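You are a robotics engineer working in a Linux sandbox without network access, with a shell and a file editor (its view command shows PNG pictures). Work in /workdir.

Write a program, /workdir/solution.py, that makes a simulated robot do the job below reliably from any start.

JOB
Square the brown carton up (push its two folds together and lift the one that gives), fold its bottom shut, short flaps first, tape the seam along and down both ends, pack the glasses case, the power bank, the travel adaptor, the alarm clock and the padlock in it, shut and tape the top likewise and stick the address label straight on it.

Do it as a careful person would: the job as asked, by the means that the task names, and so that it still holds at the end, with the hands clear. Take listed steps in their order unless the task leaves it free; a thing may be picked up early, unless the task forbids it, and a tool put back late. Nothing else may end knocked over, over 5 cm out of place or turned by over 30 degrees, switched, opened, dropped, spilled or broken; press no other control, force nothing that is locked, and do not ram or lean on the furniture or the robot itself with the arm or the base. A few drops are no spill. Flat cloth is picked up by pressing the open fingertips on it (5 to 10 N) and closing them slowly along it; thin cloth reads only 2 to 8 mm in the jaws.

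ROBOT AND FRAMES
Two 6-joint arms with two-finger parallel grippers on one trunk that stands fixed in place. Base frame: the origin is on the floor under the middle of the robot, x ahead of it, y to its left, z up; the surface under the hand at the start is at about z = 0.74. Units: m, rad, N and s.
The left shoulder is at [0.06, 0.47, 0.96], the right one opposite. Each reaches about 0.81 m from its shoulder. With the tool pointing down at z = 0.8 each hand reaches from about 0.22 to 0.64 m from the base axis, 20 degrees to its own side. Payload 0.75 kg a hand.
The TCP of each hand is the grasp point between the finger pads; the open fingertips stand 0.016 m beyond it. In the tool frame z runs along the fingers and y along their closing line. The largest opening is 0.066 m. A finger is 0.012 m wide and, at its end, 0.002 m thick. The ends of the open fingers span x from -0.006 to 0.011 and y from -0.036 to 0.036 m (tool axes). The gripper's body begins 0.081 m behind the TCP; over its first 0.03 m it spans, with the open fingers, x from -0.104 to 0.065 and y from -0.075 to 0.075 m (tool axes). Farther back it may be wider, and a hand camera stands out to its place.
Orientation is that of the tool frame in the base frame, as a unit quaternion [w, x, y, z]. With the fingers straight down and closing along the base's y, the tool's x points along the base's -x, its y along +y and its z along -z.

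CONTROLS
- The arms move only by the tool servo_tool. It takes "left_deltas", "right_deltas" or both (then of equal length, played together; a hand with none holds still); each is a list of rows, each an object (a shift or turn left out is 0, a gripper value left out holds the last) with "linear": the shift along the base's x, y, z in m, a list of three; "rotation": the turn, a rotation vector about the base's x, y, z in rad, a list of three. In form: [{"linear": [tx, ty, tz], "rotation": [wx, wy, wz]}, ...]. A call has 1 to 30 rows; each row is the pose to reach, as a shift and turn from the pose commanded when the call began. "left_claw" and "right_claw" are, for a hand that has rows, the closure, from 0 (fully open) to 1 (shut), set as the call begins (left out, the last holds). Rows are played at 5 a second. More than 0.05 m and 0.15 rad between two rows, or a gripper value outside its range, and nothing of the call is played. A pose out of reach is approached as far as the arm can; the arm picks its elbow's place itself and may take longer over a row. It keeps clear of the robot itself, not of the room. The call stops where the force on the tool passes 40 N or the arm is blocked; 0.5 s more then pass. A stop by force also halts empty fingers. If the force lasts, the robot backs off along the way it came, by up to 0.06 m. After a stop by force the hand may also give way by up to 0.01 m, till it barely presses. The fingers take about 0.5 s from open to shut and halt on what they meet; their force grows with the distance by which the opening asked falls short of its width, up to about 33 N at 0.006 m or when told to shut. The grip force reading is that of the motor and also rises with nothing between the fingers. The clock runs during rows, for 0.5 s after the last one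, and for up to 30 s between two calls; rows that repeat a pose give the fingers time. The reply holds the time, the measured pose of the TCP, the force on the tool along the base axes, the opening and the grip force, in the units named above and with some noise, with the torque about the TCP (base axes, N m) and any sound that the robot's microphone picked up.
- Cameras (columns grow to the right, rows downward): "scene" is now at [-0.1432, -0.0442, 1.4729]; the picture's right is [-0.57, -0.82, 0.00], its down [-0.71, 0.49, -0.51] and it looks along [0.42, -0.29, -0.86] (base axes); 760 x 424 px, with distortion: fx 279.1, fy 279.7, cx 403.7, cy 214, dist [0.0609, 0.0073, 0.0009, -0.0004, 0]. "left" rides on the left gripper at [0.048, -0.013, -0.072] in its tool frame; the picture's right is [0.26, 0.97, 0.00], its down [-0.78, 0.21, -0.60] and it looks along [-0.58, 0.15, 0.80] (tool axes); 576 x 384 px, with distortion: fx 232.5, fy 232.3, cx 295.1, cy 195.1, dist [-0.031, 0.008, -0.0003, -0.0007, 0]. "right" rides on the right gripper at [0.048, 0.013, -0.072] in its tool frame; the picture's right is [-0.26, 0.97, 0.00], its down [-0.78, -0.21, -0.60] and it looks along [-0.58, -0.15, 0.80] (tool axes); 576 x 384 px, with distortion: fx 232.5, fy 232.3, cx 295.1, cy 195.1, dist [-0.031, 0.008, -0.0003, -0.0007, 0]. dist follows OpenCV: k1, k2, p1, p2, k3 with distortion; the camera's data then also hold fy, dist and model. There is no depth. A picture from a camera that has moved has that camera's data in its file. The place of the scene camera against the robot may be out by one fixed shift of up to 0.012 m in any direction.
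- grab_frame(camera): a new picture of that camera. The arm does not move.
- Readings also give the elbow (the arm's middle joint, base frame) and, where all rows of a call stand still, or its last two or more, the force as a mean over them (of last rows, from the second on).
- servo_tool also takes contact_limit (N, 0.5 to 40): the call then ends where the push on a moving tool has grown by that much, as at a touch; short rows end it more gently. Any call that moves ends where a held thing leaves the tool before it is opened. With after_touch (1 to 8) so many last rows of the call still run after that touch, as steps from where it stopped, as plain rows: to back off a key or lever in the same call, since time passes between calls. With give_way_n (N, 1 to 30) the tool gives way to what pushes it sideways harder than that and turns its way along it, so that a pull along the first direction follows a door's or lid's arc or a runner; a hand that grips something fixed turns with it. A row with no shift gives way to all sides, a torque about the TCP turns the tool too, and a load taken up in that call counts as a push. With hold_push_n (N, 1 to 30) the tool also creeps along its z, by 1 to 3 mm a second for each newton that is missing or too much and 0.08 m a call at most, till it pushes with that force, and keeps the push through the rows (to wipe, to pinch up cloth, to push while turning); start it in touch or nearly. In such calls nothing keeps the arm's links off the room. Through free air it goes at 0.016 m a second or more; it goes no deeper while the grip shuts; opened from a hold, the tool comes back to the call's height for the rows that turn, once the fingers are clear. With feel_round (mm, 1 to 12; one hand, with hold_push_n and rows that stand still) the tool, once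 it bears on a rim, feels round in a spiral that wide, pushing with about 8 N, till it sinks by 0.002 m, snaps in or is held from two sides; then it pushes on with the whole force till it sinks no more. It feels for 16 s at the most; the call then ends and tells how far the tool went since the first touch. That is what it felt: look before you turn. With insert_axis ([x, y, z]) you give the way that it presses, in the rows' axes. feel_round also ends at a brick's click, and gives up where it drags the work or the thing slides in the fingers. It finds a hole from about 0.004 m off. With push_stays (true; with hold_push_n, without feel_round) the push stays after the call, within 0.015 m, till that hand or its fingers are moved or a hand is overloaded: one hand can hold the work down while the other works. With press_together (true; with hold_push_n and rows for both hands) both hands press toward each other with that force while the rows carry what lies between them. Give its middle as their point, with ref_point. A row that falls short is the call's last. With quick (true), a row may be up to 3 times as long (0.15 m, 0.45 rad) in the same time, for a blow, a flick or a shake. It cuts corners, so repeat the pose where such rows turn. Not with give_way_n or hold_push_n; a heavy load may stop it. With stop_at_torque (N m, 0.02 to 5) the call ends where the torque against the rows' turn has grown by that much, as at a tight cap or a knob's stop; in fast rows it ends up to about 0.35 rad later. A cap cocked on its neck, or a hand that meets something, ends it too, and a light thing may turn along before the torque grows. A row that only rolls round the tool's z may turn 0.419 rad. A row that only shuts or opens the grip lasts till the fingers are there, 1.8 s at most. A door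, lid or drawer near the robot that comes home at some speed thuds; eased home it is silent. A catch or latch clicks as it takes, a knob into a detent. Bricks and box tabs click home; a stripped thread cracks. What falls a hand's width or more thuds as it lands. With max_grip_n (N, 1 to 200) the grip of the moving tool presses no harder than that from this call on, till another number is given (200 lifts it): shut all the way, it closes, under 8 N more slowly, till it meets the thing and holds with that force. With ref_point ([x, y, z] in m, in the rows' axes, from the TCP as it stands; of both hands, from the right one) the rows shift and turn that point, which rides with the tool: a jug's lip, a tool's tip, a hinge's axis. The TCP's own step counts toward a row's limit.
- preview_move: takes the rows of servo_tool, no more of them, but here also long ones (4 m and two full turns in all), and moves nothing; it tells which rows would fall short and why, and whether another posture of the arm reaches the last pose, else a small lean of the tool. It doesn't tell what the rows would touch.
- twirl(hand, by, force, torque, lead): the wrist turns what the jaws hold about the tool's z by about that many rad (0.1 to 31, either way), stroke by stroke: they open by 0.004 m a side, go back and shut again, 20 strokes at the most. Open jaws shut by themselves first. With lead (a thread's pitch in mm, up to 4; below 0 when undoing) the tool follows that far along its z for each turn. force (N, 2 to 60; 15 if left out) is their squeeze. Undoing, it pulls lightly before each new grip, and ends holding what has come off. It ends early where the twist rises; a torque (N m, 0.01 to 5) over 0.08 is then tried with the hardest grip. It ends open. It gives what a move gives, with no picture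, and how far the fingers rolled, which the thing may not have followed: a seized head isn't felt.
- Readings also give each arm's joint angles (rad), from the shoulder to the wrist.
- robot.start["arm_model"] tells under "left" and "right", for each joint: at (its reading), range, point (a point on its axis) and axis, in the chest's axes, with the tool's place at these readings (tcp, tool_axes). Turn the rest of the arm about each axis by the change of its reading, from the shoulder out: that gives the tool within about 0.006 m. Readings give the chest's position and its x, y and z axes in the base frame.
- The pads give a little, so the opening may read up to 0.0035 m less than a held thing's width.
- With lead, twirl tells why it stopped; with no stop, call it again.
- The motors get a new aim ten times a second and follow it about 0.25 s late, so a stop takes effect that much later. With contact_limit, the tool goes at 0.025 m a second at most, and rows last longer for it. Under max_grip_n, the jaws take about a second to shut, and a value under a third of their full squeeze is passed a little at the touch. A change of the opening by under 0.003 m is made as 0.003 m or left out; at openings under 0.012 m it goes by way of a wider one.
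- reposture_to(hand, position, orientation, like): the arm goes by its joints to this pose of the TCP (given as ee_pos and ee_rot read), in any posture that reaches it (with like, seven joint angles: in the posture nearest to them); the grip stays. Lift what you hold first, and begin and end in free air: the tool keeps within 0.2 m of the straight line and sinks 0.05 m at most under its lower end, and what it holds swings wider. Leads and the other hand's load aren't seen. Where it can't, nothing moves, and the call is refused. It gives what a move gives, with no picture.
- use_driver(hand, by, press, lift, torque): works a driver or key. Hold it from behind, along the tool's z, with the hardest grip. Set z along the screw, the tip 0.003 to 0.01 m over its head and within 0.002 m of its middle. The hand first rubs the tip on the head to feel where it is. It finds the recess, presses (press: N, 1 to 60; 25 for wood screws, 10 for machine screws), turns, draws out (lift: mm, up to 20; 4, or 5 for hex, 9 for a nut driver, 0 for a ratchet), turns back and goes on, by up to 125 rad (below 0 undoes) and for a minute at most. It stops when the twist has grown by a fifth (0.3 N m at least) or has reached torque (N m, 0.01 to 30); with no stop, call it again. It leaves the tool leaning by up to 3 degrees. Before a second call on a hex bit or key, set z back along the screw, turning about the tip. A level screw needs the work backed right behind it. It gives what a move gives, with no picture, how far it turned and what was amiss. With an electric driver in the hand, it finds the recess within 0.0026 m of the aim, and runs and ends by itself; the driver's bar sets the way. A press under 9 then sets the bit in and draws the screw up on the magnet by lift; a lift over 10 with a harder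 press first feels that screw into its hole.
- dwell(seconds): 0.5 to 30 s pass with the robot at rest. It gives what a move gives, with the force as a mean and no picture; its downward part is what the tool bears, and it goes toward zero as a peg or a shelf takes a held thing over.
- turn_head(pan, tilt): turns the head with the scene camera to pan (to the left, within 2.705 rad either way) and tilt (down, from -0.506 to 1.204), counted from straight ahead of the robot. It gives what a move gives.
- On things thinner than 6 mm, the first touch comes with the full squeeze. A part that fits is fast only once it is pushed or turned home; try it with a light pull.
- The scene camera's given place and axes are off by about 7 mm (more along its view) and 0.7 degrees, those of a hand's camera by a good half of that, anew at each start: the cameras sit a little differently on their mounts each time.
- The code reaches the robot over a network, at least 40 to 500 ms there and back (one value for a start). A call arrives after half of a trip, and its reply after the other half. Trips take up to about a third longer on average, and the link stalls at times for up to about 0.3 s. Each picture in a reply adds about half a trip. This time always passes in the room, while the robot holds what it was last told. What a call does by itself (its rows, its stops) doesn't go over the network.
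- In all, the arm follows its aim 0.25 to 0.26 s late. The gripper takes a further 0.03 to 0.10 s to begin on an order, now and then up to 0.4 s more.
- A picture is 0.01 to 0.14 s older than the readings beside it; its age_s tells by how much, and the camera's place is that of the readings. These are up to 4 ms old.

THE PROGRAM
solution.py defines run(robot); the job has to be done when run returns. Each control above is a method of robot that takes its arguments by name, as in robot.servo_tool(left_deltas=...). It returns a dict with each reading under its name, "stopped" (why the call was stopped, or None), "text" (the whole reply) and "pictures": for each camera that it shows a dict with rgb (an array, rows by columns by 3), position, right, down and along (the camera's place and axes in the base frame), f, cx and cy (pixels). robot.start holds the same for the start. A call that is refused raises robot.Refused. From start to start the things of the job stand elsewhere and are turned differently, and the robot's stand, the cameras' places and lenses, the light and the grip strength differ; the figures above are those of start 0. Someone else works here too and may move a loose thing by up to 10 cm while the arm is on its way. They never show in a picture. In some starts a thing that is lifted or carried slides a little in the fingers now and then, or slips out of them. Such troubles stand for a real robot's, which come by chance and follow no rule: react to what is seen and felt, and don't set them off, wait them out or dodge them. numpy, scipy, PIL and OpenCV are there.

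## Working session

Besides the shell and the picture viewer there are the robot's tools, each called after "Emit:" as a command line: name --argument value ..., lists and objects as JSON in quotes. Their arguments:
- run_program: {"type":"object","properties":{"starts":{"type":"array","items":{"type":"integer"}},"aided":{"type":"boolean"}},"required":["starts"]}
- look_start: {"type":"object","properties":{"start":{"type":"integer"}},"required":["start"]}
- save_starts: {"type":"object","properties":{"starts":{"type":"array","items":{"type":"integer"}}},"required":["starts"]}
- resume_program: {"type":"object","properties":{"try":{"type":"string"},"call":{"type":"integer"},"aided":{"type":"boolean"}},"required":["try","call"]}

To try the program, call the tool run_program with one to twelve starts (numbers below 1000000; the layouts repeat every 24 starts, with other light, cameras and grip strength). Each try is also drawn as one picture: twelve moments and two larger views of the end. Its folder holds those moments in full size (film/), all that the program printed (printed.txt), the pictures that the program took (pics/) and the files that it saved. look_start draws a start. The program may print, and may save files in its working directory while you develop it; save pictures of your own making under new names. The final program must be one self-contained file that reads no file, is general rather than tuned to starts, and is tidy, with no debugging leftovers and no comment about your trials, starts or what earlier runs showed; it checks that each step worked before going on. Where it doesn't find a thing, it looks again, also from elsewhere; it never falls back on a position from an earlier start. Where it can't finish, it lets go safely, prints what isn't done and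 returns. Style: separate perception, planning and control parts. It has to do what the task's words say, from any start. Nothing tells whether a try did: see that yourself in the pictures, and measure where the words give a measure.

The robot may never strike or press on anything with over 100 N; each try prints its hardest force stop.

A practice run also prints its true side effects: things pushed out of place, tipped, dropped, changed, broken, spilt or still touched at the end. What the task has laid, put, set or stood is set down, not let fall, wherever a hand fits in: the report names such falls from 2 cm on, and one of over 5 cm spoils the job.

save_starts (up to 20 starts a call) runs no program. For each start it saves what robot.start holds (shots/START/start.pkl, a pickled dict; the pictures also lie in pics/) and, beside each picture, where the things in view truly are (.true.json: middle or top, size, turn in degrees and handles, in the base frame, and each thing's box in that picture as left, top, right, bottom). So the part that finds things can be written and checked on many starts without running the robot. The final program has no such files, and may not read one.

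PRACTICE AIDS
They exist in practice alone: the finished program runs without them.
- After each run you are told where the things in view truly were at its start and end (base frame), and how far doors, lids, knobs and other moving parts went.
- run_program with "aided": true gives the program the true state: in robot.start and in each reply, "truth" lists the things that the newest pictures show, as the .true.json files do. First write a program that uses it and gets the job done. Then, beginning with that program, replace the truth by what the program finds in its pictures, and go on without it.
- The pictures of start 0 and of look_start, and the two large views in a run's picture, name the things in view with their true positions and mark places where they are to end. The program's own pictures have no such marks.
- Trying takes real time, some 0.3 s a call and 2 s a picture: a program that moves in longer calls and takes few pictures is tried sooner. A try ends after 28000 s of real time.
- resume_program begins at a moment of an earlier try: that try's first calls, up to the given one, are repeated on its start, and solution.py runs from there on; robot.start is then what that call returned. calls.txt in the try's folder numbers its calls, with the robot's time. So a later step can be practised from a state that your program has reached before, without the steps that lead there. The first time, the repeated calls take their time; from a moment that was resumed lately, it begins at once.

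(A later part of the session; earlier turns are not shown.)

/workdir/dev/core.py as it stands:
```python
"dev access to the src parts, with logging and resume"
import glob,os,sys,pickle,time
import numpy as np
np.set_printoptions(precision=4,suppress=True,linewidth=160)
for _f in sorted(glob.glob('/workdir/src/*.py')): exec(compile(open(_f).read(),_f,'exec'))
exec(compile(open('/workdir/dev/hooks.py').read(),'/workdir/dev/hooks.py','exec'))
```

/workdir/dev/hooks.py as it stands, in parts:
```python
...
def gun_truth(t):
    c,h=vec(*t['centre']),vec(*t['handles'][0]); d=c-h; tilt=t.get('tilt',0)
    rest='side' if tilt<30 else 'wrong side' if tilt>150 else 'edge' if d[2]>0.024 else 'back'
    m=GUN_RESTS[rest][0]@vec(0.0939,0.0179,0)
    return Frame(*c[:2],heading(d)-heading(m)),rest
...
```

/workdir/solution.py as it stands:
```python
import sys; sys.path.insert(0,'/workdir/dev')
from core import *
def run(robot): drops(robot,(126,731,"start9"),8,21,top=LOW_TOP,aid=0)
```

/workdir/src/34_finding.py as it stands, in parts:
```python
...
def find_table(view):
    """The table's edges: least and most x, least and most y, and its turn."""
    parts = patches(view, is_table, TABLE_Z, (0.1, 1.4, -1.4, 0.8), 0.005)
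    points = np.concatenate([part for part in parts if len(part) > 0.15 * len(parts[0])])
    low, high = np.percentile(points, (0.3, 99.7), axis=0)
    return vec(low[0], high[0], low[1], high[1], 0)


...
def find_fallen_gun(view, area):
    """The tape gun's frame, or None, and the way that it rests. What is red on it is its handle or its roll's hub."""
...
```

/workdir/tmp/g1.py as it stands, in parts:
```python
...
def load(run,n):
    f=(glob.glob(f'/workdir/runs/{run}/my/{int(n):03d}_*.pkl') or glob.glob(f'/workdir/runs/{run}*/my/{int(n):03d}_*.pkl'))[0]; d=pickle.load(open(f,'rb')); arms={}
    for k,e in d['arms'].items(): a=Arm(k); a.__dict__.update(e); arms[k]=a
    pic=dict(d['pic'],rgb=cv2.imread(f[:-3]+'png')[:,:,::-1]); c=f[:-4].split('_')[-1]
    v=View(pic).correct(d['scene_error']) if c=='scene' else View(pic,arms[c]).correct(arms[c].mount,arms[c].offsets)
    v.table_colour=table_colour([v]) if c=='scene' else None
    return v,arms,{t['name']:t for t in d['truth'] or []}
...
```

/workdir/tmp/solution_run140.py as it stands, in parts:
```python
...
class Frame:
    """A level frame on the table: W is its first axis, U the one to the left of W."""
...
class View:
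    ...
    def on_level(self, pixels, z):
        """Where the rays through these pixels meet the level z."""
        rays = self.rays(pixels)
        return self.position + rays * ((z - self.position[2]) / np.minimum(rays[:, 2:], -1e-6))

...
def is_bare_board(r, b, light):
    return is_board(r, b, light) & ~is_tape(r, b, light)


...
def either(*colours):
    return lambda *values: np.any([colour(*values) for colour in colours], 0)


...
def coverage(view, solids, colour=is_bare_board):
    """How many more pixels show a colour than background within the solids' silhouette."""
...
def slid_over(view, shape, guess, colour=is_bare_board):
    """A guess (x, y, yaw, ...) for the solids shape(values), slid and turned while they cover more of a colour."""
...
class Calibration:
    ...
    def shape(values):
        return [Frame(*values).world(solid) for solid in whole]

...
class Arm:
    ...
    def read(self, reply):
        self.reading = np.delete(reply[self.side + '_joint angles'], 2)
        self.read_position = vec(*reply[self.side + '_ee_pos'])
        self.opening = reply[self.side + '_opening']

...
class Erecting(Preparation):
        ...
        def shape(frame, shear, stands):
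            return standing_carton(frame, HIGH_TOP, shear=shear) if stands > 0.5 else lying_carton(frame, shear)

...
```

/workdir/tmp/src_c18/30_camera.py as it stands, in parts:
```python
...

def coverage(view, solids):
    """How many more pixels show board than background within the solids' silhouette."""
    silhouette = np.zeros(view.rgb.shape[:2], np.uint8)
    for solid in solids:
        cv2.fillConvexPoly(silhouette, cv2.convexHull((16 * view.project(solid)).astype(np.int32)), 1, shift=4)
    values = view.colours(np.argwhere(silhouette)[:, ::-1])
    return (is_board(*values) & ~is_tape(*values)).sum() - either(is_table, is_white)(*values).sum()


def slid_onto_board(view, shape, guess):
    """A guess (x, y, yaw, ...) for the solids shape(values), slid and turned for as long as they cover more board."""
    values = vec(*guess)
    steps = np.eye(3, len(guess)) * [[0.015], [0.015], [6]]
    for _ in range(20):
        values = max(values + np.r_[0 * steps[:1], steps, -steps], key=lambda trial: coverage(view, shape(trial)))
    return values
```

Emit:
resume_program --try "126_start9" --call 731 --aided true

```text
start 9: the program ran to its end; ended at 1883 s after 108 calls; force stops 0; side effects: none; picture: runs/143_start9/film.png
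truly, at the start (base frame, m): glasses case middle [0.418, 0.102, 0.757], turned 3.0 degrees; brown carton inside top [0.482, -0.251, 0.841], turned -99.0 degrees; power bank middle [0.432, 0.015, 0.751], turned 7.0 degrees; travel adaptor middle [0.361, -0.066, 0.759], turned -38.0 degrees; alarm clock middle [0.463, 0.228, 0.752], turned -124.0 degrees; padlock middle [0.541, 0.021, 0.749], turned 174.0 degrees; address label middle [0.652, 0.112, 0.815], turned -121.0 degrees; brown carton left bottom flap middle [0.435, -0.216, 0.749], turned to 0.0 degrees (shut 90.0, open 0.0); brown carton front bottom flap middle [0.427, -0.243, 0.742], turned to 0.0 degrees (shut 90.0, open 0.0); brown carton left wall middle [0.528, -0.231, 0.749], turned to 2.0 degrees (shut 90.0, open 0.0); brown carton back bottom flap middle [0.397, -0.436, 0.752], turned to 0.0 degrees (shut 90.0, open 0.0); brown carton right bottom flap middle [0.397, -0.463, 0.745], turned to -0.0 degrees (shut 90.0, open 0.0); brown carton back wall middle [0.494, -0.45, 0.752], turned to 178.0 degrees (shut 90.0, open 0.0); brown carton left top flap middle [0.62, -0.245, 0.749], turned to 0.0 degrees (shut 90.0, open 0.0); brown carton front top flap middle [0.62, -0.273, 0.742], turned to 0.0 degrees (shut 90.0, open 0.0); label feeder middle [0.668, 0.103, 0.777], turned -121.0 degrees
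truly, at the end (base frame, m): glasses case middle [0.378, -0.32, 0.764], turned -68.0 degrees; brown carton inside top [0.405, -0.262, 0.748], turned -68.0 degrees; power bank middle [0.477, -0.302, 0.758], turned -69.0 degrees; travel adaptor middle [0.45, -0.234, 0.764], turned -66.0 degrees; alarm clock middle [0.335, -0.213, 0.76], turned -68.0 degrees; padlock middle [0.418, -0.165, 0.756], turned 24.0 degrees; address label middle [0.652, 0.112, 0.815], turned -121.0 degrees
truly, parts that move: brown carton left bottom flap turns from 90 (shut) to 0 (open) degrees: 0 at the start, 0 to 106.4 on the way, 89.8 at the end; brown carton front bottom flap turns from 90 (shut) to 0 (open) degrees: 0 at the start, -1.5 to 90.3 on the way, 90 at the end; brown carton left wall turns from 90 (shut) to 0 (open) degrees: 2 at the start, 2 to 135 on the way, 90.2 at the end; brown carton back bottom flap turns from 90 (shut) to 0 (open) degrees: 0 at the start, 0 to 90.2 on the way, 90 at the end; brown carton right bottom flap turns from 90 (shut) to 0 (open) degrees: -0 at the start, -0 to 120.2 on the way, 89.8 at the end; brown carton back wall turns from 90 (shut) to 0 (open) degrees: 178 at the start, 45 to 178 on the way, 89.8 at the end; brown carton left top flap turns from 90 (shut) to 0 (open) degrees: 0 at the start, 0 to 106.3 on the way, 90 at the end; brown carton front top flap turns from 90 (shut) to 0 (open) degrees: 0 at the start, -1.9 to 90.2 on the way, 90.2 at the end
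```

```bash
cd /workdir; grep -v "^\[" runs/143_start9/log.txt | cut -c1-220; cat runs/143_start9/printed.txt | head
```

```text
GUN 734 None (0.5327, -0.6799, 339.0) side | T (0.5470, -0.6760, -20.5) side 0.769 0.769 0 old
FIT 737 (0.4008, -0.2661, 22.8) [89.6 86.4 90.1 88.1 90.1] | T  
STEP 0 drop 747 t=0 2 11 16
   >> 749 heard: thud
GUN 761 None (0.5725, -0.7305, 180.0) wrong side | T (0.5810, -0.7220, 174.3) wrong side 0.767 0.761 176 old
GUN 765 right (0.5780, -0.7275, 176.0) wrong side | T (0.5810, -0.7220, 174.3) wrong side 0.767 0.761 176 old
GUN 779 None (0.5241, -0.6674, 343.0) side | T (0.5330, -0.6640, -16.3) side 0.769 0.769 0 old
FIT 782 (0.4008, -0.2661, 22.8) [89.6 85.9 90.1 88.1 90.1] | T  
STEP 1 drop 792 t=0 2 12 14
   >> 794 heard: thud
GUN 806 None (0.4793, -0.3836, 112.0) side | T (0.5880, -0.5100, 166.4) back 0.789 0.772 90 old
GUN 810 right (0.5859, -0.5136, 167.0) back | T (0.5880, -0.5100, 166.4) back 0.789 0.772 90 old
return_gun: the tape gun lies out of reach
WHERE 810 Trouble attempt:27 return_gun:83 pick_up_gun:48 plan_pickup:143
GUN 822 None (0.4725, -0.3681, 111.0) side | T (0.5880, -0.5100, 166.4) back 0.789 0.772 90 old
GUN 826 right (0.5872, -0.5162, 167.0) back | T (0.5880, -0.5100, 166.4) back 0.789 0.772 90 old
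GUN 830 right (0.5836, -0.5163, 167.0) back | T (0.5880, -0.5100, 166.4) back 0.789 0.772 90 old
return_gun: the tape gun lies out of reach
WHERE 830 Trouble attempt:27 return_gun:83 pick_up_gun:48 plan_pickup:143
FAILED 839 Traceback (most recent call last):
  File "/workdir/dev/hooks.py", line 188, in drops
    j.attempt(j.return_gun,tries=2); Dev.watch=None
    ~~~~~~~~~^^^^^^^^^^^^^^^^^^^^^^
  File "/workdir/src/60_job.py", line 33, in attempt
    raise Failure(f'{step.__name__} does not succeed')
core.Failure: return_gun does not succeed
```

```bash
cd /workdir && ls shots | wc -l && cat tmp/gtest2.py; sed -n 1,80p src/30_camera.py; grep -n "def look" -A16 src/50_control.py; ls shots/3 shots/3/pics; python3 -c "
import json,glob
print([t for t in json.load(open(glob.glob('shots/3/pics/*scene.true.json')[0])) if 'gun' in str(t)][:2])" | cut -c1-700
```

```text
84
import sys; sys.path.insert(0,'/workdir/tmp')
from g1 import *
from multiprocessing import Pool
S=pickle.load(open('/workdir/tmp/gset.pk','rb'))
S=[e for i,e in enumerate(S) if i in (0,1,2,3,10,11,12,13,18,19,20,22,24,25,26,29,30,32) or e[0].startswith('140')]
def one(e):
    name,v,area,f,rest,tilt=e; g,r=find_fallen_gun(v,area)
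    if not g: return name,'none'
    h=lambda fr: f.local(fr.world(GUN_RESTS[rest][0]@vec(-0.11,-0.017,0)))[:2]
    err=lambda g:f'{((h(g)-h(f))*1000).round().astype(int)} {wrap(g.yaw-f.yaw):.0f}'
    plated=r=='wrong side'; reach=max(pixels_for(v,0.012,g.at(0,0,GUN_Z)),4)
    g2,s2=place([v],resting_gun(r,gun_solids()+[gun_plate()]*plated),g,either(is_gun,is_steel,is_white) if plated else is_gun,(0.01,0.01,5),reaches=(reach,reach/2,2))
    g3,s3=place([v],resting_gun(r,gun_solids()),g,is_gun,(0.01,0.01,5),reaches=(reach,reach/2,2),cover=either(is_dark,is_steel,is_white))
    return name,v.side,r,err(g),'|',err(g2),round(s2,2),'|',err(g3),round(s3,2)
with Pool(2) as p:
    for r in p.map(one,S): print(*r)
# ======================================================================== perception: pictures

WHITE = 0.16, -0.13                    # in the terms of View.colours


class View:
    """A picture, and the true place of the camera that took it."""

    def __init__(self, picture, arm=None):
        self.rgb = picture['rgb'].astype(np.float32)
        self.focal, self.centre = vec(picture['f'], picture['fy']), vec(picture['cx'], picture['cy'])
        self.dist = vec(*picture['dist'])
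        self.told = vec(*picture['position']), np.array([picture['right'], picture['down'], picture['along']]).T
        self.position, self.axes = self.told
        self.side, self.reading = (arm.side, arm.reading) if arm else (None, None)
        self.table_colour = None       # how this camera renders the table top

    def correct(self, mount, offsets=None):
        """Place the camera, given its turn and shift on its mount and the arm's joint offsets."""
        position, axes = self.told
        if self.side is None:
            self.position, self.axes = position + mount[3:], spin(mount[:3]) @ axes
        else:
            (p0, R0), (p, R) = forward(self.side, self.reading), forward(self.side, self.reading + offsets)
            self.position = p + R @ (R0.T @ (position - p0) + mount[3:])
            self.axes, self.hand = R @ spin(mount[:3]) @ R0.T @ axes, (p, R)
        return self

    def project(self, points):
        local = (points - self.position) @ self.axes
        x, y = np.moveaxis(np.clip(local[..., :2] / np.maximum(local[..., 2:], 1e-3), -2, 2), -1, 0)
        k1, k2, p1, p2, k3 = self.dist
        r = x * x + y * y
        gain = 1 + r * (k1 + r * (k2 + r * k3))
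        return self.centre + self.focal * np.stack([x * gain + 2 * p1 * x * y + p2 * (r + 2 * x * x),
                                                    y * gain + 2 * p2 * x * y + p1 * (r + 2 * y * y)], -1)

    def rays(self, pixels):
        flat = cv2.undistortPoints(((pixels - self.centre) / self.focal).reshape(-1, 1, 2), np.eye(3), self.dist)
        return flat.reshape(-1, 2) @ self.axes[:, :2].T + self.axes[:, 2]

    def on_level(self, pixels, z):
        """Where the rays through these pixels meet the level z."""
        rays = self.rays(pixels)
        return self.position + rays * ((z - self.position[2]) / np.minimum(rays[:, 2:], -1e-6))

    def inside(self, pixels, border=2):
        return ((pixels > border) & (pixels < vec(*self.rgb.shape[1::-1]) - 1 - border)).all(-1)

    def colours(self, pixels):
        """Colours relative to the table's, as red over green, blue over green and brightness (logarithms)."""
        rgb = sample(self.rgb, pixels)
        r, g, b = np.moveaxis(np.log((rgb + 4) / (self.table_colour + 4)), -1, 0)
        burnt_out = rgb.min(-1) > 235
        return np.where(burnt_out, WHITE[0], r - g), np.where(burnt_out, WHITE[1], b - g), g

    def shows(self, colour, points):
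        """Which of these points are in the picture and have this colour there."""
        pixels = self.project(points)
        return self.inside(pixels) & colour(*self.colours(pixels))


def sample(image, pixels):
    """An image's values at any array of pixels."""
    flat = pixels.reshape(-1, 2).astype(np.float32)
    table = np.resize(flat, (len(flat) // 1024 + 1, 1024, 2))
    values = cv2.remap(image, table, None, cv2.INTER_LINEAR).reshape(-1, *image.shape[2:])[:len(flat)]
    return values.reshape(pixels.shape[:-1] + image.shape[2:])


def level_grid(x, y, z, step):
    return np.stack(np.meshgrid(np.arange(*x, step), np.arange(*y, step), z, indexing='ij'), -1)[:, :, 0]


def table_colour(views):
    """The colour of the table top, which is the bluest large area ahead of the robot."""
    colours = []
    for view in views:
        pixels = view.project(level_grid((0.3, 0.8), (-0.8, 0.3), TABLE_Z, 0.01))
        colours.append(sample(view.rgb, pixels[view.inside(pixels)]))
113:    def look(self, camera='scene'):
114-        picture = self.call('grab_frame', camera=camera)['pictures'][camera]
115-        if camera == 'scene':
116-            return View(picture).correct(self.scene_error)
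117-        arm = self.arms[camera]
118-        return View(picture, arm).correct(arm.mount, arm.offsets)
119-
120-    def wait(self, seconds):
121-        self.call('dwell', seconds=seconds)
122-
123-    def reposture(self, side, q):
124-        """Go by the joints; this also makes the commanded pose known exactly."""
125-        arm = self.arms[side]
126-        p, R = forward(side, arm.command_for(q))
127-        x, y, z, w = Rotation.from_matrix(R).as_quat()
128-        reply = self.call('reposture_to', hand=side, position=p.tolist(), orientation=[w, x, y, z],
129-                          like=np.insert(arm.command_for(q), 2, 0).tolist())
shots/3:
pics
start.pkl

shots/3/pics:
000_left.json
000_left.png
000_left.true.json
000_right.json
000_right.png
000_right.true.json
000_scene.json
000_scene.png
000_scene.true.json
[]
```

```bash
cd /workdir && cat tmp/g1.py; head -c 600 shots/3/pics/000_scene.true.json; ls shots | tr '\n' ' '; ls -d runs/*/my | wc -l; nproc
```

```text
import sys; sys.path.insert(0,'/workdir/dev')
from core import *
def load(run,n):
    f=(glob.glob(f'/workdir/runs/{run}/my/{int(n):03d}_*.pkl') or glob.glob(f'/workdir/runs/{run}*/my/{int(n):03d}_*.pkl'))[0]; d=pickle.load(open(f,'rb')); arms={}
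    for k,e in d['arms'].items(): a=Arm(k); a.__dict__.update(e); arms[k]=a
    pic=dict(d['pic'],rgb=cv2.imread(f[:-3]+'png')[:,:,::-1]); c=f[:-4].split('_')[-1]
    v=View(pic).correct(d['scene_error']) if c=='scene' else View(pic,arms[c]).correct(arms[c].mount,arms[c].offsets)
    v.table_colour=table_colour([v]) if c=='scene' else None
    return v,arms,{t['name']:t for t in d['truth'] or []}
def gun_frame(pose,lean=GUN_DROOP):
    G=pose[1]@gun_in_hand(lean).T; return pose[0]-G@GUN_GRIP,G
if __name__=='__main__':
    v,arms,T=load(sys.argv[1],sys.argv[2]); t=T['red tape gun']; o,G=gun_frame(arms['right'].pose)
    print('centre err in gun frame',(vec(*t['centre'])-o)@G,'handle',(vec(*t['handles'][0])-o)@G,'should be',[-0.0939,-0.0179,0],t['foot_top_z'],'roller model',o+G@ROLLER)
{"time_s": 0.0, "things": [{"name": "glasses case", "centre": [0.442, -0.014, 0.757], "size": [0.14, 0.052, 0.034], "yaw": 3.0, "tilt": 0, "foot_top_z": [0.74, 0.774], "box": [368, 189, 390, 229]}, {"name": "brown carton inside", "top": [0.403, -0.376, 0.841], "size": [0.238, 0.183], "yaw": -90.0}, {"name": "power bank", "centre": [0.384, 0.084, 0.751], "size": [0.092, 0.048, 0.022], "yaw": -179.0, "tilt": 0, "foot_top_z": [0.74, 0.762], "box": [338, 213, 357, 243]}, {"name": "travel adaptor", "centre": [0.417, -0.104, 0.759], "size": [0.048, 0.048, 0.038], "yaw": 49.0, "tilt": 0, "foot_top_z"0 1 10 1000 1001 1002 1003 1004 1005 1006 1007 1008 1009 1010 1011 1012 1013 1014 1015 1016 1017 1018 1019 1020 1021 1022 1023 1024 1025 1026 1027 1028 1029 1030 1031 1032 1033 1034 1035 1036 1037 1038 1039 1040 1041 1042 1043 1044 1045 1046 1047 1048 1049 1050 1051 1052 1053 1054 1055 1056 1057 1058 1059 11 12 13 14 15 16 17 18 19 2 20 21 22 23 3 4 5 6 7 8 9 195
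2
```

```bash
cd /workdir && cat > tmp/ghome.py <<'E'
import sys; sys.path.insert(0,'/workdir/tmp')
from g1 import *
from multiprocessing import Pool
def one(run):
    # the last scene picture of an aided run that shows the gun lying on the table
    for f in sorted(glob.glob(f'/workdir/runs/{run}/my/*_scene.pkl'),key=lambda f:-int(os.path.basename(f).split('_')[0]))[:40]:
        d=pickle.load(open(f,'rb'))
        T={t['name']:t for t in d['truth'] or []}
        t=T.get('red tape gun')
        if not t or t['centre'][2]>0.8 or d['arms']['right'].get('taken') or not np.any(d['scene_error']): continue
        if norm(d['arms']['right']['posture']-AWAY)>0.05: continue
        n=int(os.path.basename(f).split('_')[0]); v,arms,T=load(run,n); fr,rest=gun_truth(t)
        table=find_table(v); area=vec(table[0]+0.005,0.78,table[2]+0.01,table[3]-0.005)
        g,r=find_fallen_gun(v,area)
        if not g: return run,n,'NONE'
        d,a=g.gap(fr)
        return run,n,r,rest,round(d*1000),round(a),'BAD' if r!=rest or d>0.025 or a>12 else ''
    return run,None
runs=sorted(os.path.basename(os.path.dirname(d)) for d in glob.glob('/workdir/runs/1[0-4]*/my'))
by={}
for r in runs: by[r.split('_')[1]]=r
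with Pool(2) as p:
    for r in p.map(one,list(by.values())): print(*r)
E
time timeout 400 python3 tmp/ghome.py
```

```text
112_start14 None
118_start8 None
118_start16 None
115_start3 None
118_start1 None
118_start2 None
115_start4 None
115_start5 None
115_start6 None
115_start7 None
118_start12 None
118_start18 None
125_start0 487 wrong side wrong side 20 3 
126_start11 None
126_start13 None
120_start23 None
123_start27 None
126_start10 None
126_start15 800 side side 7 1 
126_start17 None
143_start9 None
127_start19 851 side side 9 0 
127_start20 None
127_start49 None
127_start56 None
127_start62 762 side side 6 0 
127_start66 None
135_start2002 None
135_start2003 871 side side 8 1 
135_start2007 798 side side 5 0 
135_start2013 None
135_start2014 None
135_start2019 None
135_start2020 None
137_start2021 None
135_start2022 None
138_start2023 None
139_start3000 None
139_start3002 None
139_start3005 None
139_start3007 None
139_start3012 None
139_start3015 765 side side 9 1 
139_start3016 None
139_start3023 None
141_start4020 None
142_start4027 None
real	0m42.658s
user	1m23.077s
sys	0m0.379s
```

```bash
cd /workdir && cat > tmp/ghome.py <<'E'
import sys; sys.path.insert(0,'/workdir/tmp')
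from g1 import *
from multiprocessing import Pool
def one(run):
    fs=sorted(glob.glob(f'/workdir/runs/{run}/my/*_scene.pkl'),key=lambda f:int(os.path.basename(f).split('_')[0]))
    log=open(f'/workdir/runs/{run}/log.txt').read()
    import re
    out=[run]
    v0=load(run,os.path.basename(fs[0]).split('_')[0])[0]; table=find_table(v0); area=vec(table[0]+0.005,0.78,table[2]+0.01,table[3]-0.005)
    for m in list(re.finditer(r'GUN (\d+) None \(([-\d.]+), ([-\d.]+), ([-\d.]+)\) side',log))[-2:]:
        v=load(run,m[1])[0]; old=Frame(*map(float,m.groups()[1:]))
        g,r=find_fallen_gun(v,area)
        if not g: out+=[m[1],'NONE']; continue
        d,a=g.gap(old); out+=['|',m[1],r,round(d*1000),round(a),'BAD' if r!='side' or d>0.02 or a>10 else '']
    return out
runs=sorted(os.path.basename(os.path.dirname(d)) for d in glob.glob('/workdir/runs/1[234]*/my'))
by={}
for r in runs:
    if os.path.exists(f'/workdir/runs/{r}/log.txt') and 'GUN ' in open(f'/workdir/runs/{r}/log.txt').read(): by[r.split('_')[1]]=r
with Pool(2) as p:
    for r in p.map(one,list(by.values())): print(*r)
E
time timeout 400 python3 tmp/ghome.py
```

```text
123_start27 | 963 side 4 4 
125_start0 | 415 wrong side 108 15 BAD | 433 wrong side 60 177 BAD
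126_start10 | 509 side 5 0  | 907 side 6 2 
126_start11 | 401 side 11 2 
126_start13 | 364 side 8 1  | 834 side 7 1 
126_start15 | 362 side 2 0  | 775 side 4 1 
126_start17 | 353 side 4 0  | 870 side 2 0 
143_start9 | 806 side 1 0  | 822 side 18 3 
127_start19 | 364 side 3 0  | 851 side 1 0 
127_start20 | 376 side 2 1  | 844 side 3 1 
127_start49 | 420 side 8 2  | 856 side 7 1 
127_start56 | 411 side 4 1  | 963 side 2 1 
127_start62 | 359 side 4 1  | 926 side 3 0 
127_start66 | 371 side 2 0  | 848 side 3 1 
135_start2002 | 341 side 5 1  | 846 side 2 1 
135_start2003 | 327 side 6 1  | 1048 side 9 1 
135_start2007 | 777 side 3 0  | 960 side 1 0 
135_start2013 | 874 side 2 0  | 892 side 1 0 
135_start2014 | 425 side 2 0  | 903 side 1 0 
135_start2019 | 367 side 1 2  | 875 side 2 2 
135_start2020 | 423 side 6 1  | 894 side 4 1 
137_start2021 | 424 side 3 1 
135_start2022 | 334 side 3 1  | 826 side 4 1 
139_start3000 | 373 side 5 0  | 828 side 3 1 
139_start3002 | 367 side 7 0  | 893 side 5 1 
139_start3005 | 371 side 3 1  | 840 side 6 2 
139_start3007 | 347 side 4 1  | 864 side 6 2 
139_start3015 | 344 side 2 1  | 815 side 3 1 
139_start3016 | 375 side 5 0  | 845 side 7 0 
139_start3023 | 353 side 4 1  | 845 side 4 0 
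141_start4020 | 372 side 5 1  | 961 side 4 3 
142_start4027
real	6m19.472s
user	12m24.475s
sys	0m1.075s
```

```bash
cd /workdir && dev/build && python3 - <<'E'
import ast,re
src=open('solution.py').read(); t=ast.parse(src)
names=[n.name for n in ast.walk(t) if isinstance(n,(ast.FunctionDef,ast.ClassDef))]
for n in t.body:
    if isinstance(n,ast.Assign): names+=[x.id for g in n.targets for x in ast.walk(g) if isinstance(x,ast.Name)]
    if isinstance(n,(ast.Import,ast.ImportFrom)): names+=[(a.asname or a.name) for a in n.names]
print('unused:',[n for n in set(names) if len(re.findall(r'\b'+re.escape(n)+r'\b',src))<2 and not n.startswith('__')])
print('long:',[i for i,l in enumerate(src.split('\n'),1) if len(l)>120], 'lines',src.count('\n'))
print(re.findall(r'.*(?:open\(|pickle|truth|/workdir|imwrite).*',src))
E
grep -n "def coverage" -A12 solution.py; grep -n "def slid_over" -A14 solution.py; grep -n "coverage(\|slid_over(" solution.py
```

```text
unused: ['on_level']
long: [] lines 3179
[]
724:def coverage(view, solids, colour=is_bare_board):
725-    """How many more pixels show a colour than background within the solids' silhouette."""
726-    silhouette = np.zeros(view.rgb.shape[:2], np.uint8)
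727-    for solid in solids:
728-        cv2.fillConvexPoly(silhouette, cv2.convexHull((16 * view.project(solid)).astype(np.int32)), 1, shift=4)
729-    values = view.colours(np.argwhere(silhouette)[:, ::-1])
730-    return 2 * colour(*values).sum() - either(colour, is_table, is_white)(*values).sum()
731-
732-
733-def slid_over(view, shape, guess, colour=is_bare_board):
734-    """A guess (x, y, yaw, ...) for the solids shape(values), slid and turned while they cover more of a colour."""
735-    values = vec(*guess)
736-    steps = np.eye(3, len(guess)) * [[0.015], [0.015], [6]]
733:def slid_over(view, shape, guess, colour=is_bare_board):
734-    """A guess (x, y, yaw, ...) for the solids shape(values), slid and turned while they cover more of a colour."""
735-    values = vec(*guess)
736-    steps = np.eye(3, len(guess)) * [[0.015], [0.015], [6]]
737-    for _ in range(20):
738-        last, trials = values, values + np.r_[0 * steps[:1], steps, -steps]
739-        values = max(trials, key=lambda trial: coverage(view, shape(trial), colour))
740-        if (values == last).all():
741-            break
742-    return values
743-
744-
745-# ======================================================================== perception: calibration
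746-
747-SCENE_SPREAD = np.r_[rad([0.6] * 3), [0.009] * 3]
724:def coverage(view, solids, colour=is_bare_board):
733:def slid_over(view, shape, guess, colour=is_bare_board):
739:        values = max(trials, key=lambda trial: coverage(view, shape(trial), colour))
2224:            return max(fits, key=lambda result: coverage(view, solids(result[0])) + 200 * result[1])
2229:            likeliest = sorted(guesses, key=lambda guess: -coverage(view, solids(guess)))[:4]
2230:            values, share = best_of([values] + [slid_over(view, solids, guess) for guess in likeliest])
```

```bash
cd /workdir && grep -n "on_level\|\.rays(\|def rays" src/*.py; grep -n "^def \|^    def " src/30_camera.py | wc -l
```

```text
src/30_camera.py:38:    def rays(self, pixels):
src/30_camera.py:42:    def on_level(self, pixels, z):
src/30_camera.py:44:        rays = self.rays(pixels)
src/30_camera.py:208:            rays, beside = points - view.position, view.rays(pixels + 2.5 * self.normals)
43
```

```bash
cd /workdir && python3 - <<'E'
p='src/30_camera.py'; s=open(p).read()
def sub(a,b):
    global s
    assert s.count(a)==1,a
    s=s.replace(a,b)
sub('''    def on_level(self, pixels, z):
        """Where the rays through these pixels meet the level z."""
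        rays = self.rays(pixels)
        return self.position + rays * ((z - self.position[2]) / np.minimum(rays[:, 2:], -1e-6))

''','')
sub('def coverage(view, solids, colour=is_bare_board):\n    """How many more pixels show a colour than','def coverage(view, solids):\n    """How many more pixels show board than')
sub('2 * colour(*values).sum() - either(colour, is_table, is_white)','2 * is_bare_board(*values).sum() - either(is_bare_board, is_table, is_white)')
sub('def slid_over(view, shape, guess, colour=is_bare_board):','def slid_over(view, shape, guess):')
sub('while they cover more of a colour."""','while they cover more board."""')
sub('coverage(view, shape(trial), colour))','coverage(view, shape(trial)))')
open(p,'w').write(s)
E
dev/build && python3 -c "
import ast;ast.parse(open('solution.py').read()); import solution; print('ok')" && diff tmp/solution_run140.py solution.py | grep -c '^[<>]' && awk 'length>120' solution.py && cp solution.py tmp/solution_run144.py && sed -n 715,742p solution.py && rm -rf __pycache__
```

```text
ok
79
        values = improve(errors, values, vec(*guess), spread, reach / 2, 3)
    return values, (np.abs(errors(values)) < 1.2).sum() / max(sum(outline.expected for outline in outlines), 1)


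def coverage(view, solids):
    """How many more pixels show board than background within the solids' silhouette."""
    silhouette = np.zeros(view.rgb.shape[:2], np.uint8)
    for solid in solids:
        cv2.fillConvexPoly(silhouette, cv2.convexHull((16 * view.project(solid)).astype(np.int32)), 1, shift=4)
    values = view.colours(np.argwhere(silhouette)[:, ::-1])
    return 2 * is_bare_board(*values).sum() - either(is_bare_board, is_table, is_white)(*values).sum()


def slid_over(view, shape, guess):
    """A guess (x, y, yaw, ...) for the solids shape(values), slid and turned while they cover more board."""
    values = vec(*guess)
    steps = np.eye(3, len(guess)) * [[0.015], [0.015], [6]]
    for _ in range(20):
        last, trials = values, values + np.r_[0 * steps[:1], steps, -steps]
        values = max(trials, key=lambda trial: coverage(view, shape(trial)))
        if (values == last).all():
            break
    return values


# ======================================================================== perception: calibration

SCENE_SPREAD = np.r_[rad([0.6] * 3), [0.009] * 3]
```

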